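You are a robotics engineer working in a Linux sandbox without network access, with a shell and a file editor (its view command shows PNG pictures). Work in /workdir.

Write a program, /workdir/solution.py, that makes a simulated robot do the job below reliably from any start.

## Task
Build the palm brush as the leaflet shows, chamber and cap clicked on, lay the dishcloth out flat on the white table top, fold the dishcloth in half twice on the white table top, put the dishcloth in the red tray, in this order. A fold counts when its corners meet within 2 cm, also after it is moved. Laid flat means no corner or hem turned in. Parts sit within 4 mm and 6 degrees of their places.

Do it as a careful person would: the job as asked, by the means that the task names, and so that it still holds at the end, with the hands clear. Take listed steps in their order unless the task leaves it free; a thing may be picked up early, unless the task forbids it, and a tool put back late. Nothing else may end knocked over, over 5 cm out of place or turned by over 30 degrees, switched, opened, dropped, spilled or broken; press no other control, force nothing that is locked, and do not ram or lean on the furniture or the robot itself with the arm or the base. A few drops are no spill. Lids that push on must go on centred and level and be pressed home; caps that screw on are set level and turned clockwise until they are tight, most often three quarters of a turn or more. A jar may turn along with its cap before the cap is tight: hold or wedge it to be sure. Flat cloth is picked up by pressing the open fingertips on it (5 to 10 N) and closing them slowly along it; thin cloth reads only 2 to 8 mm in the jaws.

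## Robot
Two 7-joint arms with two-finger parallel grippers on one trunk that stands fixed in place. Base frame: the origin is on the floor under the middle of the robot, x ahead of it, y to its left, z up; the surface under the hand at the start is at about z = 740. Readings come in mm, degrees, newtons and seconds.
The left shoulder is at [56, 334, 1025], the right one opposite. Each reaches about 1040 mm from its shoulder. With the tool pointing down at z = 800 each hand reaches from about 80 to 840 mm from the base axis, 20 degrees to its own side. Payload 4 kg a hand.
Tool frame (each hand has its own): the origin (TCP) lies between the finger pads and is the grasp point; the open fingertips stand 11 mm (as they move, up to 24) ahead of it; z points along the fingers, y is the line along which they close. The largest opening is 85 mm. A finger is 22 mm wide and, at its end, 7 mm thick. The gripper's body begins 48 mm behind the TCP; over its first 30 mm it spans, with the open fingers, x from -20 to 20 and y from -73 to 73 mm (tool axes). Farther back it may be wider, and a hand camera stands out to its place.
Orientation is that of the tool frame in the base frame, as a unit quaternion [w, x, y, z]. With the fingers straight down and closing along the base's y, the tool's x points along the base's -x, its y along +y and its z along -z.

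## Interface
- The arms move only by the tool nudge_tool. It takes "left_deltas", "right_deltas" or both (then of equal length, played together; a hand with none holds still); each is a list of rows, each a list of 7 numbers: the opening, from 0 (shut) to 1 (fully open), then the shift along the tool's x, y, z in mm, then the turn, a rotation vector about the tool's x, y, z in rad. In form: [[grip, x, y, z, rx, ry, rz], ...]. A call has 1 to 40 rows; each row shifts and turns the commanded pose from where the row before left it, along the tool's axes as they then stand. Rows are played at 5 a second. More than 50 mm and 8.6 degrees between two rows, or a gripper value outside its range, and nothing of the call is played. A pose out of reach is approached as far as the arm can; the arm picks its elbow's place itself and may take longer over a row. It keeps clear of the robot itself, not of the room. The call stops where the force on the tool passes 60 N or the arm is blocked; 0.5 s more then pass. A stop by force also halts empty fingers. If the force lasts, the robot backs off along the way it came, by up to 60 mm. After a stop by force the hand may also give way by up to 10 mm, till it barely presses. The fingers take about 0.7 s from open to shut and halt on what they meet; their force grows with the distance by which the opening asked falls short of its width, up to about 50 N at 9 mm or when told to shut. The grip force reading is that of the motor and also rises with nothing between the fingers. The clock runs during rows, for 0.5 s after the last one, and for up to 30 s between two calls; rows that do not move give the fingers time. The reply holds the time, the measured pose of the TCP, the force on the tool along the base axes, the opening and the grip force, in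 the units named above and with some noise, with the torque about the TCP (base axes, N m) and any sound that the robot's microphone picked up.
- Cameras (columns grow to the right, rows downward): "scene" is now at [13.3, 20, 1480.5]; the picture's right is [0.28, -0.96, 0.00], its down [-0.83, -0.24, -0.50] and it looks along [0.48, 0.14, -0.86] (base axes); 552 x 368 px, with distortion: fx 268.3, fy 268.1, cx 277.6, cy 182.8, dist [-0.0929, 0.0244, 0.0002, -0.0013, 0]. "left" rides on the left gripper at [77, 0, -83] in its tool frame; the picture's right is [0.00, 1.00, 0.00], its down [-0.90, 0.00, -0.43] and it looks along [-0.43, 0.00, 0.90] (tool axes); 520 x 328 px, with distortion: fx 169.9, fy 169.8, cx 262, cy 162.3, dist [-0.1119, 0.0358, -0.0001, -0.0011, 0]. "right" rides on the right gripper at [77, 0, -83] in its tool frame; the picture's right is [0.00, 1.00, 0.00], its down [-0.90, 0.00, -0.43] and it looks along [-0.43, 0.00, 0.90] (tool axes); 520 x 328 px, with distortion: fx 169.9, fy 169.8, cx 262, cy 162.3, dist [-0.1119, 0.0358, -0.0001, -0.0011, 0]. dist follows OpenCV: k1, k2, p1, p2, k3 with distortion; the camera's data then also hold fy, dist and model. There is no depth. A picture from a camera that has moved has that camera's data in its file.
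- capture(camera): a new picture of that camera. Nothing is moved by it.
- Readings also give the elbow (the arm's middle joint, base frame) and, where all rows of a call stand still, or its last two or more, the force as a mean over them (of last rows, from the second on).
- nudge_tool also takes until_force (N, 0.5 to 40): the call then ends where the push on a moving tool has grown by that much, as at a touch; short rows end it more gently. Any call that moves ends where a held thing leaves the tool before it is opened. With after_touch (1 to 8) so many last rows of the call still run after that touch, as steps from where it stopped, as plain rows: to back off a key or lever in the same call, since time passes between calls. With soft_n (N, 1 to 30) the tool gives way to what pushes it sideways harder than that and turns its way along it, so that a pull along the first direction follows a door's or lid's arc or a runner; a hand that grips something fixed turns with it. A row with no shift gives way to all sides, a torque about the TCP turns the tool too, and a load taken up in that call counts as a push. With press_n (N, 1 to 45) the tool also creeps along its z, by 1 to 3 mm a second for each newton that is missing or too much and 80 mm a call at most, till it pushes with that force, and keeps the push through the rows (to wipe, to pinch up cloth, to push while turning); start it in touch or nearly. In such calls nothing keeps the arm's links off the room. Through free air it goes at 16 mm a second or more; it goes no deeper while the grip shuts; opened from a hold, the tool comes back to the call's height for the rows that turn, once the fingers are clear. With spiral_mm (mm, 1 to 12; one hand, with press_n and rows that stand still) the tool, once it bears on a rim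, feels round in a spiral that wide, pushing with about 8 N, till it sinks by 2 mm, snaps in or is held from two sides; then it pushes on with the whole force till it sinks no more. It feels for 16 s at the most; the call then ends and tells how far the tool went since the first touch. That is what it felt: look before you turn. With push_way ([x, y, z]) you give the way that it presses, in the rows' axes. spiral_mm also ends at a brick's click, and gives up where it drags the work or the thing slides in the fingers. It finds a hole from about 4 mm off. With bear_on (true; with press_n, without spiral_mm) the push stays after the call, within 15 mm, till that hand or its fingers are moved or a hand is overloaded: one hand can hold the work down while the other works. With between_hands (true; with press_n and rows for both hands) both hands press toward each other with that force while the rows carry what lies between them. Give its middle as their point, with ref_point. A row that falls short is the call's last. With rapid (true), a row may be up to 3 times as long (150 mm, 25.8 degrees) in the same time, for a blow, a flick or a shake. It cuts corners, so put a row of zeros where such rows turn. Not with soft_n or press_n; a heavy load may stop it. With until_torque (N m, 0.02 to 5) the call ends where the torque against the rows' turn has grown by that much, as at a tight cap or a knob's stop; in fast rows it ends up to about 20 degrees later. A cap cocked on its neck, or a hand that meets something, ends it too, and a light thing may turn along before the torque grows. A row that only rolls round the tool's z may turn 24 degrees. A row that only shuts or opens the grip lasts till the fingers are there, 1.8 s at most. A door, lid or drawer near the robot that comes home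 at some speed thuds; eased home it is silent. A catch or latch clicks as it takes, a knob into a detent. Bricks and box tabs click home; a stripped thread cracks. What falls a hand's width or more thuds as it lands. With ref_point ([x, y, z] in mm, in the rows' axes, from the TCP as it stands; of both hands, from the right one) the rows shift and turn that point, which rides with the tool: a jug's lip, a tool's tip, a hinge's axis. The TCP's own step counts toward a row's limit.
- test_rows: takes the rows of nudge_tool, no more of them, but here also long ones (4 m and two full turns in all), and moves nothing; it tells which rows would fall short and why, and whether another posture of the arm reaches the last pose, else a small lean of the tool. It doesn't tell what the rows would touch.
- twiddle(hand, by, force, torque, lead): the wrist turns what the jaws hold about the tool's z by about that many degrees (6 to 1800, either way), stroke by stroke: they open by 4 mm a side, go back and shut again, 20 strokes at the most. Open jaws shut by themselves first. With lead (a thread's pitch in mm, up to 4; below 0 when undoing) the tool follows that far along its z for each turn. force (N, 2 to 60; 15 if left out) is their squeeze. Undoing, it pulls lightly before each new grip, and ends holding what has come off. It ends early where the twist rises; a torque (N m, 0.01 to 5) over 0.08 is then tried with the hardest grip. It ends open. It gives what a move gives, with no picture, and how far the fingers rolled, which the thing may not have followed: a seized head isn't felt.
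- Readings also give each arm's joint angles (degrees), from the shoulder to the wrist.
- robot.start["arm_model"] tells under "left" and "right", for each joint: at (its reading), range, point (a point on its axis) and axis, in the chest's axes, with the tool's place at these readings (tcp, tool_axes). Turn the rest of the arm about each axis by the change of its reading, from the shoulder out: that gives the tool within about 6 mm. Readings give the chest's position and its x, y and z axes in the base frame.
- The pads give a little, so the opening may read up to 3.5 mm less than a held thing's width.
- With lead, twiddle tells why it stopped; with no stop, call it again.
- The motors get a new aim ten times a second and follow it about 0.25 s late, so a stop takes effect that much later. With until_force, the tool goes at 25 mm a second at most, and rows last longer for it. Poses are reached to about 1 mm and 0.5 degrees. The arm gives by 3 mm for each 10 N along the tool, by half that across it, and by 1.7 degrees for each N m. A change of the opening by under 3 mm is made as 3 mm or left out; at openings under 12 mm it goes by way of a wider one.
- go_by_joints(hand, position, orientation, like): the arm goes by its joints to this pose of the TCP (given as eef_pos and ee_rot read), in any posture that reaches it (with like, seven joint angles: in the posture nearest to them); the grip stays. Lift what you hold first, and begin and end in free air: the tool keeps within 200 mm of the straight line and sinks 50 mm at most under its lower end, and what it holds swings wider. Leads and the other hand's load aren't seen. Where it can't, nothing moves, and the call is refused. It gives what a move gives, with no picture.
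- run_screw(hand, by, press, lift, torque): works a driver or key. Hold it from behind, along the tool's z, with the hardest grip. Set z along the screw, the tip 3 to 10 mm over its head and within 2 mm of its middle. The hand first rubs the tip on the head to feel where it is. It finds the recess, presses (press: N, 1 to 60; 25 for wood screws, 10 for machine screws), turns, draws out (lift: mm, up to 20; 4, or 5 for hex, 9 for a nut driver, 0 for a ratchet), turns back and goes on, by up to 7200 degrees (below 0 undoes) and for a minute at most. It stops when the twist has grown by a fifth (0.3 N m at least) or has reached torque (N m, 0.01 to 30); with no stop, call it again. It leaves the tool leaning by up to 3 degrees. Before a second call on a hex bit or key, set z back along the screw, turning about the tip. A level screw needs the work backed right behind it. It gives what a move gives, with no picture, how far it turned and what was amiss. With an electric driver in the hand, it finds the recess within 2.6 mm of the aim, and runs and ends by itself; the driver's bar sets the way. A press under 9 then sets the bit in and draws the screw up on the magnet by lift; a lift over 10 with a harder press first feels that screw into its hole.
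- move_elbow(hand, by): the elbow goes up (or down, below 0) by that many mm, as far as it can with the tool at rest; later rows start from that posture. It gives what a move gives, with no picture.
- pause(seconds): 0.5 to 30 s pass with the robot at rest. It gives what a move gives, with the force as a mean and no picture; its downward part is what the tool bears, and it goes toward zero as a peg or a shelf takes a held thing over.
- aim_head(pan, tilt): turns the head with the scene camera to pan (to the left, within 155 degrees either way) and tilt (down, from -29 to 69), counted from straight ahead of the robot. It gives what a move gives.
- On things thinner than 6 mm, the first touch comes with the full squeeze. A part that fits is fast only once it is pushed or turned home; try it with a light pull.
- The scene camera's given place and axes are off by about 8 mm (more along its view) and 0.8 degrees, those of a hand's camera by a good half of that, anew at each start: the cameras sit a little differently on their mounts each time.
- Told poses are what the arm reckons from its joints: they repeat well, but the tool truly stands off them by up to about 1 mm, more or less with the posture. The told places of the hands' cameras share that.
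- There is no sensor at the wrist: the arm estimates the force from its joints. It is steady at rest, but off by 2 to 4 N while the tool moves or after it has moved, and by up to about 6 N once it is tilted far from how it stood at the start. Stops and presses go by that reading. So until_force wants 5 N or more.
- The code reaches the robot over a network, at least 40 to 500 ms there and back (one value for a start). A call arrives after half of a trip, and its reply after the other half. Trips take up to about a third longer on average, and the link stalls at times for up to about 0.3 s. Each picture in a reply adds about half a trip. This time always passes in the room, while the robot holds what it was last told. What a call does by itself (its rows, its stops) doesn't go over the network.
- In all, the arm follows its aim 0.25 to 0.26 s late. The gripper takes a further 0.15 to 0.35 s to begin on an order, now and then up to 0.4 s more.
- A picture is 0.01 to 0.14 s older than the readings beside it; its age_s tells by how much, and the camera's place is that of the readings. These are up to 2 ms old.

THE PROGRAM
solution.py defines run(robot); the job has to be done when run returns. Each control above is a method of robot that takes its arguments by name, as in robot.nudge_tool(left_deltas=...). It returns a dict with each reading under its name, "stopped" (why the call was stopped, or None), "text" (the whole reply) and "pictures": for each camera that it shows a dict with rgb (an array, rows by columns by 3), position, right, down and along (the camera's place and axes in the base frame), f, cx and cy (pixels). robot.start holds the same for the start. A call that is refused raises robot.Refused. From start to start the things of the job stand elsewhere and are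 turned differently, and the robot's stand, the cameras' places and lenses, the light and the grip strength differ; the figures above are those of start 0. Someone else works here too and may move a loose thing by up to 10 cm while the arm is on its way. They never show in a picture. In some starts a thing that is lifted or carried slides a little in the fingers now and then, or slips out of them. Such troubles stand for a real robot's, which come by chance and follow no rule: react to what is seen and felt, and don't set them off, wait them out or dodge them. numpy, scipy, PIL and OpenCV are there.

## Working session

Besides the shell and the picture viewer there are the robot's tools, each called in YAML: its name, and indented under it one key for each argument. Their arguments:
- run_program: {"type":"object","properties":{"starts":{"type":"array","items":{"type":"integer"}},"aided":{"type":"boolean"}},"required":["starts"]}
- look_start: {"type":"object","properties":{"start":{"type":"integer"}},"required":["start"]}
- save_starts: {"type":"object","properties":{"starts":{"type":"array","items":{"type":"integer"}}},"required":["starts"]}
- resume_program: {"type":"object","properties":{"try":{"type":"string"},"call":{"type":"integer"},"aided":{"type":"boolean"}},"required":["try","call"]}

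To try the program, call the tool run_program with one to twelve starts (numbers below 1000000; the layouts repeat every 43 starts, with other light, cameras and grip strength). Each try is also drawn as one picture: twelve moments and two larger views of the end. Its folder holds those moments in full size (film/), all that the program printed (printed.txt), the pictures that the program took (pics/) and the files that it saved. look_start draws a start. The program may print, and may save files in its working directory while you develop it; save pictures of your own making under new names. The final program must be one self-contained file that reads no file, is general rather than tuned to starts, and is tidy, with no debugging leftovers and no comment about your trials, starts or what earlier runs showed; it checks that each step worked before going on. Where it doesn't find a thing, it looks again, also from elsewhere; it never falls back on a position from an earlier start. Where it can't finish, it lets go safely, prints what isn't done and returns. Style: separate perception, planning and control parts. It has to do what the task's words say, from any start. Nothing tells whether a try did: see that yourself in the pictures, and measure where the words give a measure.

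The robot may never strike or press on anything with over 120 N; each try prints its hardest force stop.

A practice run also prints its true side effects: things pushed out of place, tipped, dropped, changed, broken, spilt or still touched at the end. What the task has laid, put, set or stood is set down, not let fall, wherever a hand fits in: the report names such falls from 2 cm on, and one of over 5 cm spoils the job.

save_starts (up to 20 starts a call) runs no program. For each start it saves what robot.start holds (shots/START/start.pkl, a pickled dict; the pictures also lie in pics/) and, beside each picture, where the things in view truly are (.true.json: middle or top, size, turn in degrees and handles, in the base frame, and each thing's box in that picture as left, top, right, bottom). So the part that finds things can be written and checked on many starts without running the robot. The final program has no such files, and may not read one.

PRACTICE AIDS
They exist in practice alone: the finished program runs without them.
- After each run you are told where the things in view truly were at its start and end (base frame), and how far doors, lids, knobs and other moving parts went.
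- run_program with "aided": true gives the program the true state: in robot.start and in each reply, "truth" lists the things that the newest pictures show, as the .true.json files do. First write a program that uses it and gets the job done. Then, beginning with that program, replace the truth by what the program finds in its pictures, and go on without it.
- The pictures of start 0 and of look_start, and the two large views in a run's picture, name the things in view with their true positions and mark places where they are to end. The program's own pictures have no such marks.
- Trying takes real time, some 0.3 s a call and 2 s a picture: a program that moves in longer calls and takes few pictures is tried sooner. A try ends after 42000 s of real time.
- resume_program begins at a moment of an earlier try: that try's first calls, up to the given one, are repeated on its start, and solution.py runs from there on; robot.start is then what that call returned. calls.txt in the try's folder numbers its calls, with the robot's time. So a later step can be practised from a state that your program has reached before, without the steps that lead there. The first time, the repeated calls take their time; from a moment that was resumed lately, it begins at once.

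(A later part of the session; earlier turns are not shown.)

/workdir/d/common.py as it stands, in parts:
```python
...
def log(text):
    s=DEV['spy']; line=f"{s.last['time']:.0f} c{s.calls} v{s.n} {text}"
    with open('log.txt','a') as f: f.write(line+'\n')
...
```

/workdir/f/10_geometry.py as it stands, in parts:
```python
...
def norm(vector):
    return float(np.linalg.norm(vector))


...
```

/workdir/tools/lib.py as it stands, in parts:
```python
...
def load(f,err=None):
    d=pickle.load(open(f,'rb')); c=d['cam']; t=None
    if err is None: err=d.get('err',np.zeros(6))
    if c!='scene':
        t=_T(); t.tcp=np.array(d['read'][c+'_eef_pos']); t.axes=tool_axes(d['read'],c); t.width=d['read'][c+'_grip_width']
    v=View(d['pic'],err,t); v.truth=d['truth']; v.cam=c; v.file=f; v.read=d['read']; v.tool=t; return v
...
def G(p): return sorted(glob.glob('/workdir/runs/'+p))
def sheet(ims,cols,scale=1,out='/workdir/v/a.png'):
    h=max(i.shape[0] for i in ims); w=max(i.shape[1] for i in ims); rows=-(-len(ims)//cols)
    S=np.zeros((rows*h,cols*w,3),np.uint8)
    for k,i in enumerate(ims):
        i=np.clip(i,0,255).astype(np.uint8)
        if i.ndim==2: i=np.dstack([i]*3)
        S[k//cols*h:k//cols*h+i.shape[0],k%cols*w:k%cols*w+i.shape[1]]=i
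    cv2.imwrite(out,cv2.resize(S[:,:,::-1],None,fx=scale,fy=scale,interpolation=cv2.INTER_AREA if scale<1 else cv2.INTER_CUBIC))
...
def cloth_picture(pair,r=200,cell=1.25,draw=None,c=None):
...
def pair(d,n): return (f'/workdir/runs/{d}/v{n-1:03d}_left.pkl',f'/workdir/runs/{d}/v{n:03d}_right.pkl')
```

```bash
cd /workdir && cat f/30_cloth.py f/70_job.py f/80_run.py d/common.py d/cloth.py d/full.py d/stat.py d/tl.py d/t4.py d/v.py; cat tools/sm tools/lg
```

```text
@dataclass(frozen=True)
class Table:
    """The two edges of the white table top that lie near the work."""

    front: float
    right: float


def find_table(view):
    top = TopView(view, TABLE_Z, (120, -780), (640, 0), 3.0)
    white = top.shape(cv2.MORPH_OPEN, (np.hypot(top.red, top.blue) < 0.17) & (top.light > -0.75), 15)
    for patch in top.patches(white & top.seen)[:1]:
        x, y = np.moveaxis(np.where(patch[..., None], top.places, np.inf), -1, 0)
        fronts, rights = x.min(axis=0)[patch.any(axis=0)], y.min(axis=1)[patch.any(axis=1)]
        return Table(float(np.percentile(fronts, 25)), float(np.percentile(rights, 35)))
    return None


def refine_table(views, rough):
    """The table's edges from the hands' cameras, which see the white end close by; or None."""
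    along = np.arange(30, 330, 4.0)
    edges = []
    for axis, outward in enumerate(-np.eye(3)[:2]):
        points = at_height([rough.front, rough.right] + np.outer(along, np.eye(2)[1 - axis]), TABLE_Z)
        found = []
        for view in views:
            white = np.exp(view.tints[..., 1] + view.tints[..., 2])
            pixels, contrast = find_edges(view, white, points, np.tile(outward, (len(points), 1)), (26, 44)[axis])
            places = at_height(view.on_plane(pixels, TABLE_Z), TABLE_Z)
            tints = view.sample(view.project(places - 7 * outward)[None], view.tints)[0]
            found += list(places[(contrast > 0.15) & (np.abs(tints[:, :2]).max(axis=1) < 0.1) & (tints[:, 2] > -0.6), axis])
        if len(found) < 10:
            return None
        edges.append(float(np.median(found)))
    return Table(*edges)


@dataclass(frozen=True)
class Corner:
    """A point of the cloth's outline that sticks out."""

    place: np.ndarray
    outward: np.ndarray
    quality: float  # 1 for one of the cloth's own corners lying open, 0 for a round fold
    even: bool = False  # whether two hems of the same colour meet here


@dataclass(frozen=True)
class Frame:
    """The corners of a flat or folded cloth, anticlockwise, and how far short of each the outline stays."""

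    corners: np.ndarray
    cuts: np.ndarray

    @property
    def sides(self):
        return np.linalg.norm(np.roll(self.corners, -1, axis=0) - self.corners, axis=1)

    @property
    def middles(self):
        return (np.roll(self.corners, -1, axis=0) + self.corners) / 2

    def fits(self, first, second, cut):
        """Whether its sides have lengths within these ranges, in turn, and no corner lacks more than cut."""
        low, high = np.transpose([first, second] * 2)
        return bool(((low < self.sides) & (self.sides < high) & (self.cuts < cut)).all())


class Cloth:
    """The cloth's outline on the table, and its pattern."""

    def __init__(self, outline, whole, blue_at):
        self.outline = outline  # anticlockwise, a point each millimetre
        self.whole = whole  # whether all of it was in view
        self.blue_at = blue_at
        moments = cv2.moments(outline.astype(np.float32))
        self.area = moments["m00"]
        self.centre = np.array([moments["m10"], moments["m01"]]) / self.area

    def _edge(self, index, first, last):
        """The middle and direction of a stretch of the outline, and how far it strays from straight."""
        points = self.outline[np.arange(index + first, index + last) % len(self.outline)]
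        middle = points.mean(axis=0)
        way = np.linalg.svd(points - middle, full_matrices=False)[2][0]
        return middle, way * np.sign(way @ (points[-1] - points[0])), np.abs((points - middle) @ left_of(way)).max()

    def _pattern_match(self, place, first, second):
        """How well the stripes between two edges agree with a corner's, and whether just one hem is pale."""
        spots = grid_of((3, 3), (66, 66), 2.0)
        blue = np.nan_to_num(self.blue_at(place + spots @ [first, second])).ravel()
        shifts = list(itertools.product((-1, 2, STRIPE_WIDTH - 1, STRIPE_WIDTH + 2), repeat=2))
        patterns = [((spots + shift) % STRIPE_PITCH > STRIPE_WIDTH).all(axis=-1).ravel() for shift in shifts]
        matches = np.corrcoef([blue + 1e-6 * spots[..., 0].ravel(), *patterns])[0, 1:]
        return float(matches.max()), bool(np.ptp(shifts[matches.argmax()]) > STRIPE_WIDTH / 2)

    def _bend(self, index, near, far):
        """Where the stretches of outline on either side of a point meet: place, directions, turn and stray."""
        (before, coming, stray), (after, going, other) = self._edge(index, -far, -near), self._edge(index, near, far)
        place = before + coming * np.linalg.lstsq(np.array([coming, going]).T, after - before, rcond=None)[0][0]
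        return place, coming, going, wrap(heading(going) - heading(coming)), max(stray, other)

    def corner_toward(self, direction):
        """The point that lies farthest this way; of a corner, the point where its edges meet."""
        index = int((self.outline @ toward(direction)).argmax())
        _, coming, _, turn, _ = self._bend(index, 3, 22)
        tip = Corner(self.outline[index], -left_of(toward(heading(coming) + turn / 2)), 0.45 * ramp(turn, 35, 90))
        for _ in range(3):
            place, coming, going, turn, stray = self._bend(index, 10, 48)
            if not 50 < turn < 150:
                return tip
            index = int(np.linalg.norm(self.outline - place, axis=1).argmin())
        point, outward = self.outline[index], -left_of(toward(heading(coming) + turn / 2))
        cut = norm(place - point) * np.sign((place - point) @ outward)
        match, mixed = self._pattern_match(place, -coming, going)
        quality = ramp(turn, 50, 75) * ramp(cut, 20, 10) * ramp(stray, 9, 3) * (1 + 2 * ramp(match, 0.4, 0.82)) / 3
        corner = Corner(place if cut < 11 else point, outward, float(quality), match > 0.65 and not mixed)
        return max(tip, corner, key=lambda found: found.quality)

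    def frame(self, line):
        """The four-sided frame that fits the outline, its first side running about along line."""
        centre, _, angle = cv2.minAreaRect(self.outline.astype(np.float32))
        angle = line + wrap(angle - line, 90)
        axes = np.array([toward(angle), toward(angle + 90)])
        local = (self.outline - centre) @ axes.T
        half, corners = np.abs(local).max(axis=0), []
        for signs in ((-1, -1), (1, -1), (1, 1), (-1, 1)):
            inside = half - local * signs
            edges = []
            for along, across, length, breadth in ((*inside.T, *half), (*inside.T[::-1], *half[::-1])):
                near = (along > 0.2 * length) & (along < 1.1 * length) & (across < 0.7 * breadth)
                edges.append(np.polyfit(along[near], across[near], 1) if near.sum() > 8 else (0.0, 0.0))
            (slope, offset), (other_slope, other_offset) = edges
            meeting = np.linalg.lstsq([[-slope, 1], [1, -other_slope]], [offset, other_offset], rcond=None)[0]
            corners.append(centre + (half - meeting) * signs @ axes)
        return Frame(np.array(corners), cKDTree(self.outline).query(corners)[0])

    def extremes(self):
        """All corners and bulges, at least 30 mm apart."""
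        found = []
        for corner in sorted(map(self.corner_toward, range(0, 360, 12)), key=lambda corner: -corner.quality):
            if all(norm(corner.place - other.place) > 30 for other in found):
                found.append(corner)
        return found

    def likeness(self, other):
        """How well two sights of the cloth agree where both show the table; near 1 if it has not moved."""
        places = grid_of(self.outline.min(axis=0) - 30, self.outline.max(axis=0) + 30, 3.0)
        blues = np.array([cloth.blue_at(places).ravel() for cloth in (self, other)])
        blues = blues[:, np.isfinite(blues).all(axis=0)]
        return float(np.corrcoef(blues)[0, 1]) if blues.size > 200 else 0.0


def find_cloth(views, table, cell=1.5):
    """The cloth on the table in these pictures, or None. It is deep blue with pale stripes, also along two hems."""
    tops = [TopView(view, TABLE_Z + 1, (table.front + 2, table.right - 20), (880, 360), cell) for view in views]
    top, seen = tops[0], np.any([top.seen for top in tops], axis=0)
    blue = np.min([np.where(top.seen, np.minimum(top.blue - top.red, 3.5 * top.blue), 9) for top in tops], axis=0) * seen
    for patch in top.patches(top.shape(cv2.MORPH_CLOSE, blue > 0.45, 20))[:1]:
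        if patch.sum() * cell ** 2 < 3000:
            break
        near = top.shape(cv2.MORPH_DILATE, patch, 26)
        around = (top.shape(cv2.MORPH_DILATE, patch, 60) & ~near & seen & (np.abs(blue) < 0.13)).astype(np.float32)
        bare = cv2.GaussianBlur(blue * around, (0, 0), 20 / cell) / (cv2.GaussianBlur(around, (0, 0), 20 / cell) + 1e-4)
        pale = top.shape(cv2.MORPH_OPEN, near & (cv2.GaussianBlur(blue, (0, 0), 0.8) - bare > 0.1), 4)
        hems = top.shape(cv2.MORPH_OPEN, top.shape(cv2.MORPH_CLOSE, pale, 30) & ~patch, 6)
        patch = top.shape(cv2.MORPH_CLOSE, patch | hems, 22)
        return Cloth(top.outline(patch), not (top.shape(cv2.MORPH_DILATE, patch, 8) & ~seen).any(),
                     lambda places: top.read(np.where(seen, blue, np.nan), places))
    return None
# ======================================================================================
# The job
# ======================================================================================

def report(text):
    print(text)


def persist(what, step, tries, recover):
    """Do a step, recovering and starting it anew when it goes wrong."""
    for _ in range(tries):
        try:
            return step()
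        except Trouble as trouble:
            report(f"{what}: {trouble}")
        with suppress(Trouble):
            recover()
    raise Trouble(f"could not {what}")


class Lookout:
    """Takes the pictures that tell where things are."""

    def __init__(self, arms):
        self.arms = arms
        self.last = None  # the latest overview and the count of calls when it was taken
        arms.park()
        arms.call("aim_head", pan=0, tilt=56)

    def overview(self):
        """The whole table from the head, with both hands out of the way."""
        if self.last is None or self.last[1] != self.arms.calls:
            self.arms.park()
            self.last = self.arms.look("scene"), self.arms.calls
        return self.last[0]

    def from_high(self, hand, place):
        """A picture straight down at a place, from above the leaflets' tops."""
        yaw = heading(place - SHOULDER[hand][:2]) + SIDE[hand] * 170
        self.arms.fly({hand: camera_above(hand, place, 1020, yaw, FULL_OPEN)})
        return self.arms.look(hand)

    def search(self, find, what):
        """Find something from the head or, failing that, with each hand from high above."""
        found = find(self.overview())
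        for hand in HANDS:
            for place in ([620, SIDE[hand] * 120], [400, SIDE[hand] * 250]):
                if found is None:
                    found = find(self.from_high(hand, np.array(place, float)))
                    self.arms.park()
        if found is None:
            raise Trouble(f"the {what} is not to be seen")
        return found

    def locate(self, part, base, avoid=()):
        """The rough place of a part. A second look tells a far one from its drawing on a leaflet."""
        avoid = list(avoid)
        for _ in range(4):
            place = self.search(lambda view: find_part(view, part, base=base, avoid=avoid), part.name)
            if place[0] < LEAFLET_FOOT + 40:
                return place
            view = self.from_high(nearer_hand(place), place - [40, 0])
            if find_part(view, part, (place - 14, place + 14), base) is not None:
                return place
            avoid.append(place)
        raise Trouble(f"the {part.name} is not to be seen")

    def calibrate(self, hand):
        """Learn how the hand's camera sits on its mount from four pictures of the tray."""
        rough, views = self.search(find_tray, "tray"), []
        for turn, z in ((45, 990), (135, 900), (225, 900), (315, 990)):
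            yaw = heading(rough.centre - SHOULDER[hand][:2]) + SIDE[hand] * turn
            self.arms.fly({hand: camera_above(hand, rough.centre - toward(yaw) * 45, z, yaw, FULL_OPEN)})
            views.append(self.arms.look(hand))
        tray, error, misfit = fit_tray(views, rough, calibrate=True)
        if misfit > 1.2:
            raise Trouble("the pictures of the tray do not agree")
        self.arms.mount_error[hand] = error
        view = self.overview()
        rough = find_tray(view)
        if rough is not None and norm(tray.centre - rough.centre) < 30:
            self.arms.mount_error["scene"][:3] += at_height(tray.centre - rough.centre, 0.0) @ view.told_axes
            self.last = None
def run(robot):
    arms = Arms(robot)
    undone = ["build the palm brush", "lay the dishcloth flat, fold it twice and put it in the tray"]
    try:
        lookout = Lookout(arms)
        for hand in HANDS:
            persist(f"calibrate the {hand} camera", lambda: lookout.calibrate(hand), 3, arms.park)
        builder = BrushBuilder(arms, lookout)
        builder.build()
        undone.pop(0)
        ClothFolder(arms, lookout, builder.place).work()
        builder.check()
        report("The job is done.")
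    except Trouble as trouble:
        report(f"Giving up: {trouble}. Not done: {'; '.join(undone)}.")
    with suppress(Trouble):
        arms.park()
import pickle, os, re
np.set_printoptions(precision=1,suppress=True,linewidth=200)
def startno(): return int(re.findall(r'start(\d+)',os.getcwd())[-1])
def runno(): return int(re.findall(r'(\d+)_start\d+',os.getcwd())[-1])
TRUTH={}; DEV={}
def note_truth(r):
    t=r.get('truth')
    if t is None: return
    if isinstance(t,dict) and 'things' in t: t=t['things']
    for x in t: TRUTH[x['name']]=x
class Spy:
    """dev wrapper: records truth and pictures"""
    def __init__(s,robot):
        s.r=robot; s.start=robot.start; s.Refused=robot.Refused; s.last=dict(robot.start); s.n=0; s.calls=0; note_truth(robot.start); DEV['spy']=s
    def __getattr__(s,k):
        f=getattr(s.r,k)
        def g(**kw):
            r=f(**kw); note_truth(r); s.calls+=1
            if k=='capture':
                c=kw['camera']; s.n+=1
                pic=dict(r['pictures'][c]); pic['rgb']=np.asarray(pic['rgb'],np.uint8)
                pickle.dump({'cam':c,'pic':pic,'truth':dict(TRUTH),'err':DEV['arms'].mount_error[c].copy(),'read':{a:b for a,b in s.last.items() if a not in('pictures','truth','arm_model')}},open(f'v{s.n:03d}_{c}.pkl','wb'))
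            elif k!='test_rows':
                j=lambda:[round(x) for x in s.last[kw['hand']+'_joint angles']]
                if k in('go_by_joints','move_elbow'): a=j()
                s.last.update(r)
                if k in('go_by_joints','move_elbow'): log(f"  by joints {k[0]} {kw['hand'][0]} {a}>{j()}".replace(', ',','))
                x=[x[:150] for x in r['text'].split('\n') if 'reach' in x or 'meet' in x or ('stopped' in x) or 'heard' in x]
                if x and k!='move_elbow': log('  ! '+str(x))
            return r
        return g
def log(text):
    s=DEV['spy']; line=f"{s.last['time']:.0f} c{s.calls} v{s.n} {text}"
    with open('log.txt','a') as f: f.write(line+'\n')
def report(text): log(text)
_init=Arms.__init__
def _i(s,r): DEV['arms']=s; _init(s,r)
Arms.__init__=_i
def cc(): return np.array(TRUTH['dishcloth']['own_corners'])
def gaps():
    c=cc(); o=np.argsort(np.linalg.norm(c-c[0],axis=1)); d=np.linalg.norm(c[:,None]-c,axis=-1)
    if d.max()<100: return f"SPREAD {d.max():.0f} {(c[1:]-c[0])[:,:2].astype(int).tolist()}"
    if d[0,o[1]]<80: return f"gaps {(c[o[1]]-c[0]).astype(int).tolist()} {(c[o[2]]-c[o[3]]).astype(int).tolist()}"
    return f"sides {[int(norm(c[i]-c[i-1])) for i in range(4)]} z {(c[:,2]-740).astype(int).tolist()}"
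def show(tag):
    t=TRUTH['dishcloth']
    log(f"{tag} open {t['lies_open']} top {t['top_z']-740:.0f} at {[int(x) for x in t['centre'][:2]]} {gaps()}")
def rel(tag):
    A=DEV['arms']; out=''
    for h in HANDS:
        p=A.pose(h); c=cc(); k=int(np.argmin(np.linalg.norm(c-p.tip,axis=1))); e=c[k]-p.tip
        out+=f" | {h[0]} "+(f"c{k} {e.round().astype(int).tolist()} " if norm(e)<60 else '')+f"w{A.width(h)} f{A.squeeze(h):.0f} l{norm(p.lean):.0f}"
    log('  '+tag+out)
def after(cls,name,fn):
    f=getattr(cls,name)
    def g(*a,**k):
        r=f(*a,**k); fn(name); return r
    setattr(cls,name,g)
_n=ClothFolder.next_step
def _next(s,cloth):
    r=_n(s,cloth); f=cloth.frame(90); t=TRUTH['dishcloth']
    log(f"SEEN {t['lies_open']} top {t['top_z']-740:.0f} {gaps()} | a{cloth.area/296**2:.2f} {f.sides.round().astype(int).tolist()} {f.cuts.round().astype(int).tolist()} {r and r.__name__}".replace(', ',','))
    DEV['n']=DEV.get('n',0)+1
    if (r and r.__name__ in STOP) or DEV['n']>DEV.get('max',16): raise Done()
    return r
ClothFolder.next_step=_next
class Done(Exception): pass
STOP=[]
def cloth_run(robot):
    robot=Spy(robot); A=Arms(robot); L=Lookout(A)
    for h in HANDS: persist('calibrate',lambda:L.calibrate(h),3,A.park)
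    F=ClothFolder(A,L,L.locate(DISH,TABLE_Z)); DEV['F']=F
    try: F.work()
    except Done: log('stopped')
    A.park()
_run=run
_ph=plan_hanging
def _near(p): c=cc()[:,:2]; d=np.linalg.norm(c-p,axis=1); return f"c{d.argmin()} d{d.min():.0f}"
def plan_hanging(corners,*a):
    r=_ph(corners,*a)
    if r: log('   take '+' '.join(f"{_near(k.place)} {'shal' if k.even else 'deep'}" for k in corners)+f' way {a[0]}')
    return r
_pp=plan_presses
def plan_presses(starts,ends,b):
    r=_pp(starts,ends,b)
    if DEV['F'].folds==0: log('   draw '+' '.join(f"{_near(k)} {(e-k).astype(int)}" for k,e in zip(starts,ends))+f' {bool(r)}')
    return r
_w=ClothFolder.work
def _work(s):
    DEV['F']=s; T=[TRUTH[p.name] for p in BRUSH]
    log('BRUSH '+str([(round(float(np.hypot(*(np.array(t['centre'][:2])-T[0]['centre'][:2]))),1),round(t['centre'][2]),round(t.get('tilt',0))) for t in T]))
    pickle.dump({'table':vars(s.bench.table),'tray':vars(s.bench.tray),'brush':np.array(T[0]['centre'][:2]),'err':s.arms.mount_error},open('bench.pkl','wb'))
    _w(s)
ClothFolder.work=_work
def run(robot):
    try: _run(Spy(robot))
    except Done: log('stopped')
def resumed(robot,src):
    """a ClothFolder for a resumed try"""
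    d=pickle.load(open(f'/workdir/runs/{src}_start{startno()}/bench.pkl','rb'))
    A=Arms(Spy(robot)); A.mount_error=d['err']
    L=Lookout.__new__(Lookout); L.arms=A; L.last=None
    A.look('left'); tb=TRUTH['white table top']['top']
    L.search=lambda *a: Tray(**{k:v for k,v in d['tray'].items() if k in Tray.__dataclass_fields__})
    m=ClothFolder.measure_table; ClothFolder.measure_table=lambda s: Table(tb[0]-400.5,tb[1]-695)
    F=ClothFolder(A,L,d['brush']); del L.search; ClothFolder.measure_table=m
    F.expected=np.array(TRUTH['dishcloth']['centre'][:2]); DEV['F']=F
    return F
def offs():
    c=cc(); o=np.argsort(c[:,2]); t=DEV['F'].bench.tray; T=np.eye(2)
    d=(c[o]-c[o[0]])[:,:2]@T.T
    sp=np.linalg.norm(c[:,None]-c,axis=-1).max()
    return f"SPREAD {sp:.0f} "+' '.join(f"c{k}({e[0]:.0f},{e[1]:.0f},z{z-740:.0f})" for k,e,z in zip(o,d[:,:2],c[o,2]))
_gaps=gaps
def gaps():
    g=_gaps()
    return offs() if g.startswith('SPREAD') else g
_lk=Cloth.likeness
def _like(a,b): r=_lk(a,b); DEV['like']=r; return r
Cloth.likeness=_like
def widths():
    A=DEV['arms']; return ' '.join(f"w{A.width(h)} f{A.squeeze(h):.0f}" for h in HANDS)+f" like {DEV.pop('like',0):.2f}"
_ch=ClothHands.carry
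def _carry(s,*a): log('  held '+widths()); _ch(s,*a)
ClothHands.carry=_carry
_tf=ClothHands.take_by_faces
def _take(s,hold):
    c0=cc(); far=int(np.argmax(c0[:,0]))
    try: _tf(s,hold)
    finally:
        s.arms.look('right'); log(f"  faces {widths()} over {DEV['over']} pulled {(cc()[far]-c0[far])[:2].round()}")
ClothHands.take_by_faces=_take
_sl=Folded.slide
def _slide(s,lane):
    r=_sl(s,lane); DEV['over']=s.overhangs.round()
    if r: log(f"  slide {(r[1]-r[0]).round().astype(int).tolist()} over {DEV['over']}")
    return r
Folded.slide=_slide
_pu=Arms.push_until_snap
def _push(s,h):
    n=s.calls; k=s.snaps; _pu(s,h); log(f"  push calls {s.calls-n} snap {s.snaps-k}")
Arms.push_until_snap=_push
_mt=ClothFolder.measure_table
def _m(s):
    t=_mt(s); tb=TRUTH['white table top']['top']; log(f"  table err {t.front-tb[0]+400:.1f} {t.right-tb[1]+695:.1f}"); return t
ClothFolder.measure_table=_m
_ut=ClothFolder.update_tray
def _u(s):
    f=find_tray
    def g(*v):
        t=f(*v); T=TRUTH['red tray']
        log(f"  tray n{len(v)} "+(f"err {(t.centre-T['centre'][:2]).round()} {wrap(t.yaw-T['yaw'],90):.0f}" if t else 'none')); return t
    globals()['find_tray']=g
    try: return _ut(s)
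    finally: globals()['find_tray']=f
ClothFolder.update_tray=_u
def tray_state(tag,both=False):
    A=DEV['arms']
    if both: A.look('left')
    A.look('right'); t=DEV['F'].bench.tray; a=wrap(t.yaw-90,90); T=np.array([toward(a),toward(a+90)]); c=cc(); p=(c[:,:2]-t.centre)@T.T
    log(f"  {tag} S{np.linalg.norm(c[:,None]-c,axis=-1).max():.0f} "+' '.join(f"{k}({p[k,0]:.0f},{p[k,1]:.0f},{c[k,2]-740:.0f})" for k in (0,3,2,1))+f" w{A.width('left')} {A.width('right')}")
_pd=ClothHands.put_down
def _put(s,hold,way):
    if way is IN_TRAY: tray_state('landed',True)
    _pd(s,hold,way)
ClothHands.put_down=_put
def run(robot):
    F=resumed(robot,SRC); F.folds=FOLDS
    if FOLDS: F.lengths=np.array([[300.,300.],[150.,148.]][FOLDS-1])
    try: F.finish()
    except Done: log('stopped')
    except Trouble as t: log(f'trouble {t}')
SRC='121'; FOLDS=2; TURNS=2
#!/bin/bash
# sm RUN : one-paragraph summary per start
python - "$1" <<'P'
import sys,glob,re
for d in sorted(glob.glob(f'/workdir/runs/{sys.argv[1]}*')):
    o=[]
    for l in open(d+'/log.txt'):
        p=l.rstrip().split(' ',3); c,t=p[1],p[3].strip()
        if t.startswith('SEEN'):
            w=t.split(); step=w[-1]; m=re.search(r'SPREAD (\d+)',t); g=re.search(r'gaps (\S+) (\S+)',t)
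            import numpy as np
            v='S'+m[1] if m and float(w[1])<.33 and step!='spread' else 'g%.0f'%max(np.linalg.norm(eval(x)) for x in g.groups()) if g and step=='fold_again' else w[1]
            o.append(f"{c}:{v}>{ {'spread':'sp','fold_once':'F1','fold_again':'F2','put_in_tray':'T','turn':'t','smooth':'sm'}.get(step,step)}")
        elif t.startswith('BRUSH'): b=eval(t[6:]); o.append(f"B{max(x[0] for x in b)}/{b[-1][1]}")
        elif t.startswith('draw'): o.append('d')
        elif t.startswith(('take','held','faces','slide','push','tray n','table err','by joints','span','landed','check the brush')) or 'is in place' in t or 'left the tool' in t or 'snap' in t or 'click' in t: pass
        else: o.append(f"[{c} {t[:70]}]")
    e=[l for l in open(d+'/printed.txt') if 'Error' in l]
    print(d.split('/')[-1],p[0]+'s',' '.join(o)[:900],e[-1][:150] if e else '')
P
#!/bin/bash
# lg RUN [pattern] : compact logs
for d in /workdir/runs/$1*; do echo "== ${d##*/}"; grep -v "span\|by joints\|left the tool" $d/log.txt | grep -E "${2:-.}" | cut -c1-170 | head -${3:-32}; grep -A0 "Error" $d/printed.txt | tail -1 | cut -c1-200; done
```

```bash
cd /workdir && for s in 74 75; do echo == $s; grep -v "by joints\|left the tool" runs/127_start$s/log.txt | awk '/fold_again/{f=1} f' | cut -c1-200 | head -30; done; cat tools/lib.py | head -60
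```

```text
== 74
371 c203 v46 SEEN 0.52 top 11 gaps [-6,-2,5] [7,4,-2] | a0.50 [143,303,146,300] [1,7,1,1] fold_again
371 c203 v46   slide [[1, -74], [0, -54]] over [-61. -73.]
386 c210 v48 SEEN 0.52 top 10 gaps [-6,-1,5] [7,2,-3] | a0.50 [146,302,148,299] [2,8,3,0] fold_again
386 c210 v48   slide [[-97, 0], [-95, 0]] over [-73. -70.]
399 c217 v50 SEEN 0.5 top 9 gaps [-6,-1,5] [7,2,-2] | a0.45 [142,277,148,274] [0,7,1,2] fold_again
414 c227 v53   faces w2.3 f50 w2.3 f31 like 0.97 over [23. 24.] pulled [0. 1.]
450 c240 v55 SEEN 0.25 top 25 SPREAD 13 c0(0,0,z3) c2(-1,2,z7) c3(-6,-2,z8) c1(-1,4,z15) | a0.24 [145,152,146,144] [2,2,2,9] turn
469 c247 v57 SEEN 0.24 top 23 SPREAD 33 c0(0,0,z1) c3(-3,5,z4) c2(23,-10,z7) c1(-1,5,z23) | a0.24 [142,151,146,148] [9,5,10,8] turn
486 c254 v59 SEEN 0.26 top 22 SPREAD 34 c0(0,0,z2) c3(6,2,z5) c2(-11,-23,z8) c1(5,3,z22) | a0.24 [145,153,138,149] [2,9,5,4] put_in_tray
486 c254 v59   slide [[-109, 0], [-106, 0]] over [-85. -81.]
501 c261 v61 SEEN 0.26 top 21 SPREAD 33 c0(0,0,z-2) c3(5,2,z4) c2(-14,-23,z6) c1(1,6,z12) | a0.21 [146,128,147,121] [2,9,1,4] put_in_tray
514 c270 v64   faces w3.4 f51 w3.0 f42 like 0.83 over [23. 26.] pulled [2. 0.]
524 c274 v66   tray n2 err [-8.  2.] 0
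534 c278 v68   landed S36 0(60,56,38) 3(51,63,39) 2(69,54,39) 1(44,77,50) w4.2 3.0
552 c287 v70 SEEN 0.26 top 37 SPREAD 36 c1(0,0,z12) c3(-8,-13,z25) c0(-6,-17,z28) c2(6,-25,z37) | a0.25 [148,156,149,148] [10,11,3,3] None
560 c290 v71 The job is done.
== 75
412 c200 v48 SEEN 0.52 top 11 gaps [-4,-1,6] [6,3,-4] | a0.50 [143,299,151,300] [1,7,3,2] fold_again
412 c200 v48   slide [[1, -38], [0, -15]] over [-42. -57.]
428 c207 v50 SEEN 0.52 top 9 gaps [-5,-1,7] [6,2,-6] | a0.50 [145,300,148,302] [3,7,3,1] fold_again
428 c207 v50   slide [[-79, 0], [-78, 0]] over [-55. -54.]
445 c214 v52 SEEN 0.52 top 9 gaps [-6,-1,7] [8,1,-5] | a0.46 [144,275,149,273] [2,7,1,0] fold_again
466 c226 v55   faces w2.4 f36 w2.4 f44 like 0.97 over [24. 27.] pulled [-2.  0.]
506 c239 v57 SEEN 0.26 top 24 SPREAD 17 c0(0,0,z1) c3(-4,-2,z6) c2(-10,-8,z7) c1(-8,-4,z15) | a0.24 [149,152,148,138] [1,7,4,8] turn
525 c246 v59 SEEN 0.26 top 20 SPREAD 18 c0(0,0,z1) c3(-2,4,z4) c2(-8,16,z5) c1(-4,6,z8) | a0.24 [147,150,139,153] [9,5,9,3] turn
547 c254 v61 SEEN 0.25 top 19 SPREAD 19 c0(0,0,z1) c2(17,9,z4) c3(4,2,z4) c1(6,5,z7) | a0.25 [144,139,153,153] [3,7,2,9] put_in_tray
547 c254 v61   slide [[-123, 0], [-109, 0]] over [-102.  -83.]
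563 c261 v63 SEEN 0.26 top 18 SPREAD 23 c0(0,0,z-10) c3(2,4,z-4) c1(1,8,z0) c2(15,13,z2) | a0.20 [145,114,152,126] [2,8,0,1] put_in_tray
563 c261 v63   slide [[1, -11], [0, -1]] over [23. 26.]
563 c261 v63 dishcloth: there is no room to slide the cloth
570 c266 v65 SEEN 0.26 top 18 SPREAD 23 c0(0,0,z-10) c3(2,4,z-4) c1(1,8,z0) c2(15,13,z2) | a0.20 [146,114,151,125] [1,9,0,0] put_in_tray
570 c266 v65   slide [[1, -10], [0, -1]] over [23. 27.]
570 c266 v65 dishcloth: there is no room to slide the cloth
576 c271 v67 SEEN 0.26 top 18 SPREAD 23 c0(0,0,z-10) c3(2,4,z-4) c1(1,8,z0) c2(15,13,z2) | a0.20 [146,114,152,125] [1,9,0,0] put_in_tray
576 c271 v67   slide [[1, -11], [0, -1]] over [23. 27.]
576 c271 v67 dishcloth: there is no room to slide the cloth
582 c276 v69 SEEN 0.26 top 18 SPREAD 23 c0(0,0,z-10) c3(2,4,z-4) c1(1,8,z0) c2(15,13,z2) | a0.20 [147,114,152,125] [1,9,0,0] put_in_tray
582 c276 v69   slide [[1, -11], [0, -1]] over [23. 26.]
582 c276 v69 dishcloth: there is no room to slide the cloth
588 c281 v71 SEEN 0.26 top 18 SPREAD 23 c0(0,0,z-10) c3(2,4,z-4) c1(1,8,z0) c2(15,13,z2) | a0.20 [147,114,152,125] [1,9,1,0] put_in_tray
588 c281 v71   slide [[1, -11], [0, -1]] over [23. 27.]
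588 c281 v71 dishcloth: there is no room to slide the cloth
595 c286 v73 SEEN 0.26 top 18 SPREAD 23 c0(0,0,z-10) c3(2,4,z-4) c1(1,8,z0) c2(15,13,z2) | a0.20 [146,114,151,125] [1,9,0,1] put_in_tray
595 c286 v73   slide [[1, -11], [0, -1]] over [23. 26.]
595 c286 v73 dishcloth: there is no room to slide the cloth
601 c291 v75 SEEN 0.26 top 18 SPREAD 23 c0(0,0,z-10) c3(2,4,z-4) c1(1,8,z0) c2(15,13,z2) | a0.20 [142,114,152,125] [1,8,0,0] put_in_tray
601 c291 v75 stopped
import glob,pickle,sys,numpy as np,cv2,math
exec('\n'.join(open(f).read() for f in sorted(glob.glob('/workdir/f/*.py'))))
class _T: pass
def load(f,err=None):
    d=pickle.load(open(f,'rb')); c=d['cam']; t=None
    if err is None: err=d.get('err',np.zeros(6))
    if c!='scene':
        t=_T(); t.tcp=np.array(d['read'][c+'_eef_pos']); t.axes=tool_axes(d['read'],c); t.width=d['read'][c+'_grip_width']
    v=View(d['pic'],err,t); v.truth=d['truth']; v.cam=c; v.file=f; v.read=d['read']; v.tool=t; return v
np.set_printoptions(precision=2,suppress=True,linewidth=150)
def G(p): return sorted(glob.glob('/workdir/runs/'+p))
def sheet(ims,cols,scale=1,out='/workdir/v/a.png'):
    h=max(i.shape[0] for i in ims); w=max(i.shape[1] for i in ims); rows=-(-len(ims)//cols)
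    S=np.zeros((rows*h,cols*w,3),np.uint8)
    for k,i in enumerate(ims):
        i=np.clip(i,0,255).astype(np.uint8)
        if i.ndim==2: i=np.dstack([i]*3)
        S[k//cols*h:k//cols*h+i.shape[0],k%cols*w:k%cols*w+i.shape[1]]=i
    cv2.imwrite(out,cv2.resize(S[:,:,::-1],None,fx=scale,fy=scale,interpolation=cv2.INTER_AREA if scale<1 else cv2.INTER_CUBIC))
def crop(v,P,r,z=3):
    u=v.project(np.array(P,float)); im=cv2.getRectSubPix(v.rgb,(2*r,2*r),(float(u[0]),float(u[1]))); return cv2.resize(im,None,fx=z,fy=z,interpolation=cv2.INTER_CUBIC)
def surveys(d):
    """pairs of consecutive left/right views with the cloth, of a run folder"""
    out=[]
    for f in sorted(glob.glob(d+'/v*_left.pkl')):
        n=int(f[-12:-9]); g=f[:-12]+'%03d_right.pkl'%(n+1)
        import os
        if os.path.exists(g): out.append((f,g))
    return out
def cloth_picture(pair,r=200,cell=1.25,draw=None,c=None):
    vs=[load(f) for f in pair]; t=vs[1].truth['dishcloth']; c=np.array(t['centre'][:2]) if c is None else c
    g=grid_of(c-r,c+r,cell)[::-1,::-1]; acc=0; ws=0
    for v in vs:
        px=v.project(at_height(g,741.)); w=v.shows(px)*np.exp(-np.linalg.norm(g-v.position[:2],axis=-1)/15)+1e-30
        acc=acc+v.sample(px)*w[...,None]; ws=ws+w
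    im=np.ascontiguousarray(np.clip(acc/ws[...,None],0,255).astype(np.uint8))
    P=lambda p:(int(round((c[1]+r-p[1])/cell-1)),int(round((c[0]+r-p[0])/cell-1)))
    for k,p in enumerate(t['own_corners']):
        cv2.circle(im,P(p),2,(255,0,0),-1); cv2.putText(im,str(k),(P(p)[0]+4,P(p)[1]),0,.4,(255,0,0))
    cv2.putText(im,pair[0].split('/')[-2]+' '+pair[0][-13:-9]+' %.2f'%t['lies_open'],(3,12),0,.4,(0,0,0))
    if draw: draw(im,P,vs)
    return im
def outline_draw(im,P,vs):
    c=find_cloth(vs,Table(215,-640))
    if c is None: return
    for p in c.outline[::4]: cv2.circle(im,P(p),0,(255,255,0),-1)
    for k in c.extremes():
        cv2.line(im,P(k.place),P(k.place+k.outward*(5+25*k.quality)),(0,255,0),1)
    for m,w,(a,b) in corner_pairs(c)[:1]: cv2.line(im,P(a.place),P(b.place),(255,0,255),1)
def frame_draw(im,P,vs):
    c=find_cloth(vs,Table(215,-640))
    if c is None: return
    for p in c.outline[::5]: cv2.circle(im,P(p),0,(255,255,0),-1)
    for k in c.frame(90).corners: cv2.circle(im,P(k),1,(0,255,0),-1)
def pair(d,n): return (f'/workdir/runs/{d}/v{n-1:03d}_left.pkl',f'/workdir/runs/{d}/v{n:03d}_right.pkl')
```

```bash
cd /workdir && python - <<'P'
import sys; sys.path.insert(0,'tools')
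from lib import *
ims=[]
for d,ns in (('127_start74',(55,57,59)),('127_start75',(57,59,61))):
    for n in ns: ims.append(cloth_picture(pair(d,n),115,0.6))
sheet(ims,3)
P
```

```text
(no output)
```

View /workdir/v/a.png

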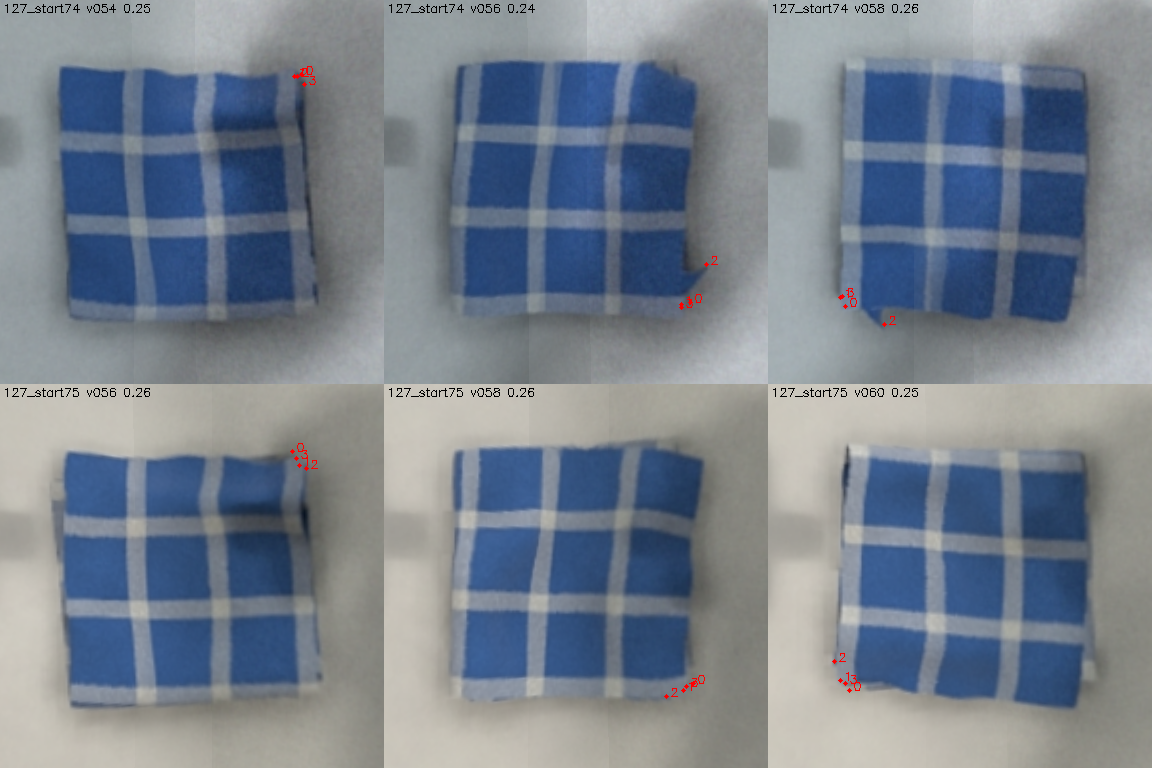

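```bash
cd /workdir && cat > tools/pk <<'E'
#!/bin/bash
# pk RUN : corner offsets of the packet at each stage, in the packet's own frame (a = away from the 2nd fold, b = out over the open hems)
python - "$@" <<'P'
import sys,glob,pickle,re,numpy as np
for r in sys.argv[1:]:
  for d in sorted(glob.glob(f'/workdir/runs/{r}*')):
    print(d.split('/')[-1]); seen=0; turns=0
    for l in open(d+'/log.txt'):
        p=l.split()
        if not (('SPREAD' in l and 'SEEN' in l) or p[3] in ('landed','state')): continue
        t=pickle.load(open(glob.glob(f"{d}/v{int(p[2][1:]):03d}_*.pkl")[0],'rb'))['truth']['dishcloth']; c=np.array(t['own_corners'])
        if float(t['lies_open'])>.34 or p[-1]=='spread' and not seen: continue
        seen+=1; v=c[:,:2].mean(0)-t['centre'][:2]; a=np.arctan2(v[1],v[0])+np.pi/4
        a=np.round(a/(np.pi/2))*np.pi/2 if p[3]!='landed' and 'None' not in l and 'tray' not in p[3:5] else a
        T=np.array([[np.cos(a),np.sin(a)],[np.sin(a),-np.cos(a)]])
        if p[3]=='landed' or 'None' in l or 'tray' in p[3:5]: T=np.array([[1,0],[0,1.]])
        if seen==1: o=np.argsort(c[:,2]); low=o[0]; order=[low]+[k for k in ((low+3)%4,(low+2)%4,(low+1)%4)]
        e=(c-c[order[0]]); S=np.linalg.norm(c[:,None]-c,axis=-1).max(); H=np.linalg.norm((c[:,None]-c)[...,:2],axis=-1).max()
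        print(f"  {(p[-1] if p[3]=='SEEN' else p[4] if p[3]=='state' else p[3])[:7]:7} S{S:.0f} H{H:.0f} t{t['top_z']-740:.0f} "+' '.join("%d(%.0f,%.0f,%.0f)"%(k,*(T@e[k,:2]),e[k,2]) for k in order[1:]))
        if seen>8: break
P
E
chmod +x tools/pk; tools/pk 127 | awk '{printf "%s%s", $0, (NR%1?" |":"\n")}' | cut -c1-90
```

```text
127_start61
  turn    S17 H6 t23 3(-6,2,5) 2(-5,3,7) 1(-4,2,16)
  turn    S11 H11 t21 3(-6,3,3) 2(-10,4,4) 1(-5,5,9)
  put_in_ S10 H7 t20 3(-4,3,2) 2(-7,2,4) 1(-2,5,9)
  put_in_ S12 H9 t20 3(-3,3,5) 2(-8,4,8) 1(-1,6,10)
  landed  S15 H14 t42 3(-8,7,1) 2(-12,8,-3) 1(0,5,2)
  None    S18 H17 t27 3(-3,5,-3) 2(-7,7,-10) 1(10,6,-14)
127_start66
  turn    S10 H9 t22 3(-8,1,1) 2(1,1,1) 1(-7,3,7)
  turn    S12 H10 t22 3(-9,1,1) 2(1,2,1) 1(-8,5,7)
  put_in_ S16 H14 t22 3(-9,0,1) 2(0,2,1) 1(-13,6,7)
  put_in_ S15 H13 t22 3(-8,0,3) 2(1,1,2) 1(-11,6,9)
  landed  S18 H18 t42 3(-9,7,0) 2(-2,7,5) 1(-12,13,4)
  None    S12 H11 t28 3(0,-3,-2) 2(11,-3,-3) 1(2,-2,-5)
127_start72
  turn    S12 H12 t25 3(-9,1,1) 2(3,0,3) 1(-5,-1,6)
  turn    S12 H12 t26 3(-9,1,1) 2(3,0,3) 1(-6,1,6)
  put_in_ S12 H12 t24 3(-9,1,1) 2(3,1,3) 1(-8,1,6)
  put_in_ S12 H12 t23 3(-9,2,1) 2(3,1,3) 1(-8,2,6)
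  put_in_ S13 H12 t23 3(-9,3,5) 2(3,1,5) 1(-7,3,10)
  landed  S14 H14 t42 3(-10,8,-1) 2(-1,6,5) 1(-9,11,1)
  None    S12 H11 t21 3(-3,4,-1) 2(8,2,-4) 1(1,7,-5)
127_start74
  turn    S13 H8 t25 3(-6,2,5) 2(-1,-2,4) 1(-1,-4,12)
  turn    S33 H30 t23 3(-5,3,3) 2(10,-23,6) 1(-5,1,22)
  put_in_ S34 H31 t22 3(-6,2,3) 2(11,-23,6) 1(-5,3,20)
  put_in_ S33 H33 t21 3(-5,2,6) 2(14,-23,8) 1(-1,6,14)
  landed  S36 H34 t50 3(-9,8,1) 2(9,-2,1) 1(-15,22,12)
  None    S36 H26 t37 3(-2,4,-3) 2(12,-8,9) 1(6,17,-16)
127_start75
  turn    S17 H13 t24 3(-4,2,5) 2(-10,8,6) 1(-8,4,14)
  turn    S18 H18 t20 3(-4,2,3) 2(-16,8,4) 1(-6,4,7)
  put_in_ S19 H19 t19 3(-4,2,3) 2(-17,9,3) 1(-6,5,6)
  put_in_ S23 H20 t18 3(-2,4,6) 2(-15,13,12) 1(-1,8,10)
  put_in_ S23 H20 t18 3(-2,4,6) 2(-15,13,12) 1(-1,8,10)
  put_in_ S23 H20 t18 3(-2,4,6) 2(-15,13,12) 1(-1,8,10)
  put_in_ S23 H20 t18 3(-2,4,6) 2(-15,13,12) 1(-1,8,10)
  put_in_ S23 H20 t18 3(-2,4,6) 2(-15,13,12) 1(-1,8,10)
  put_in_ S23 H20 t18 3(-2,4,6) 2(-15,13,12) 1(-1,8,10)
127_start76
  turn    S15 H6 t24 3(-5,2,4) 2(-6,1,9) 1(-5,0,14)
  turn    S14 H11 t22 3(-5,3,3) 2(-11,2,9) 1(-6,4,12)
  put_in_ S15 H11 t19 3(-4,3,3) 2(-10,5,10) 1(-4,7,11)
  put_in_ S18 H14 t18 3(-3,4,6) 2(-11,8,12) 1(0,6,10)
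  landed  S23 H23 t40 3(-7,9,2) 2(-15,17,5) 1(-4,13,9)
  None    S17 H16 t24 3(-1,3,-1) 2(-6,15,-5) 1(10,12,-7)
127_start77
  turn    S19 H13 t21 3(-6,3,1) 2(-10,8,10) 1(-8,6,16)
  turn    S19 H18 t19 3(-6,3,0) 2(-14,11,7) 1(-10,11,11)
  put_in_ S20 H19 t18 3(-7,3,0) 2(-15,11,7) 1(-11,11,11)
  put_in_ S22 H20 t17 3(-6,4,4) 2(-14,14,10) 1(-7,14,12)
  landed  S23 H23 t38 3(-11,2,0) 2(-22,5,0) 1(-19,9,6)
  None    S18 H18 t26 3(-6,2,2) 2(-14,11,-3) 1(0,15,-7)
127_start78
  turn    S13 H8 t23 3(-7,2,4) 2(-3,-5,9) 1(-4,-5,11)
  turn    S10 H9 t21 3(-7,3,0) 2(-9,-0,4) 1(-4,-2,4)
  put_in_ S10 H9 t21 3(-7,2,0) 2(-9,-3,4) 1(-3,0,5)
  put_in_ S13 H9 t21 3(-6,3,7) 2(-9,-1,10) 1(-2,1,11)
  landed  S13 H13 t44 3(-8,9,-1) 2(-9,9,-3) 1(-1,5,-1)
  None    S20 H15 t29 3(-2,-5,-9) 2(-5,-7,-11) 1(9,-12,-13)
127_start79
  turn    S9 H9 t24 3(-6,3,1) 2(-3,8,2) 1(-5,3,7)
  turn    S11 H9 t22 3(-7,2,1) 2(-4,8,2) 1(-7,4,7)
  put_in_ S14 H12 t19 3(-7,3,1) 2(-4,8,2) 1(-10,6,7)
  put_in_ S16 H10 t19 3(-6,3,6) 2(-3,8,7) 1(-8,6,12)
  landed  S18 H17 t41 3(-10,7,2) 2(-9,11,8) 1(-12,12,6)
  None    S17 H16 t24 3(-3,4,0) 2(2,15,-2) 1(-1,16,-4)
127_start80
  turn    S9 H8 t23 3(-1,1,2) 2(7,-1,6) 1(2,-1,7)
  turn    S9 H7 t23 3(-0,2,1) 2(7,0,5) 1(1,1,6)
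  put_in_ S9 H8 t17 3(-1,1,1) 2(7,-0,5) 1(0,1,6)
  put_in_ S11 H8 t17 3(0,2,4) 2(8,1,7) 1(1,3,10)
  landed  S8 H8 t43 3(-2,5,2) 2(4,3,4) 1(-2,8,2)
  None    S11 H8 t20 3(1,2,-5) 2(8,1,-8) 1(4,3,-9)
```

```bash
cd /workdir && for r in 121 117 114; do tools/pk $r | grep -A1 start | grep -v '^--' | paste - - | cut -c1-100; done; python - <<'P'
import sys; sys.path.insert(0,'tools')
from lib import *
import re
ims=[]
for d in G('127_start*')+G('121_start*'):
    for l in open(d+'/log.txt'):
        p=l.split()
        if 'SEEN' in l and 'SPREAD' in l and p[-1] in('turn','put_in_tray'):
            ims.append(cloth_picture(pair(d.split('/')[-1],int(p[2][1:])),100,0.9)); break
sheet(ims,5)
P
```

```text
121_start60	  put_in_ S7 H7 t27 3(-6,2,1) 2(1,4,2) 1(-2,-1,5)
121_start61	121_start62
  put_in_ S14 H14 t21 3(-6,2,5) 2(8,2,6) 1(5,3,11)	121_start63
  put_in_ S13 H13 t25 3(-4,2,1) 2(9,1,2) 1(3,1,5)	121_start65
  put_in_ S8 H7 t27 3(-5,2,2) 2(2,2,3) 1(-4,2,7)	121_start66
121_start68	  put_in_ S9 H8 t26 3(-4,2,1) 2(4,2,1) 1(2,1,8)
121_start69	  put_in_ S16 H16 t21 3(-6,2,2) 2(10,0,0) 1(5,-1,6)
121_start71	  put_in_ S12 H7 t24 3(-6,3,3) 2(1,3,6) 1(-6,2,10)
121_start73	  put_in_ S10 H10 t26 3(-6,2,1) 2(3,-2,1) 1(-5,-3,5)
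117_start21	  put_in_ S9 H8 t20 3(-3,2,1) 2(-6,5,4) 1(-5,4,6)
117_start24	117_start27
  put_in_ S25 H21 t22 3(-1,4,1) 2(9,14,0) 1(-2,-4,14)	117_start29
  put_in_ S37 H30 t29 3(0,30,4) 2(-1,26,25) 1(5,24,28)	117_start40
  put_in_ S10 H8 t29 3(-8,0,1) 2(-4,-1,3) 1(-8,-1,6)	117_start5
  put_in_ S27 H27 t22 3(4,25,0) 2(5,27,1) 1(5,25,5)	117_start56
117_start8	  put_in_ S8 H4 t16 3(-2,1,3) 2(0,-2,5) 1(-4,-1,7)
114_start59	  put_in_ S10 H6 t26 3(-4,4,1) 2(0,4,1) 1(-2,4,9)
```

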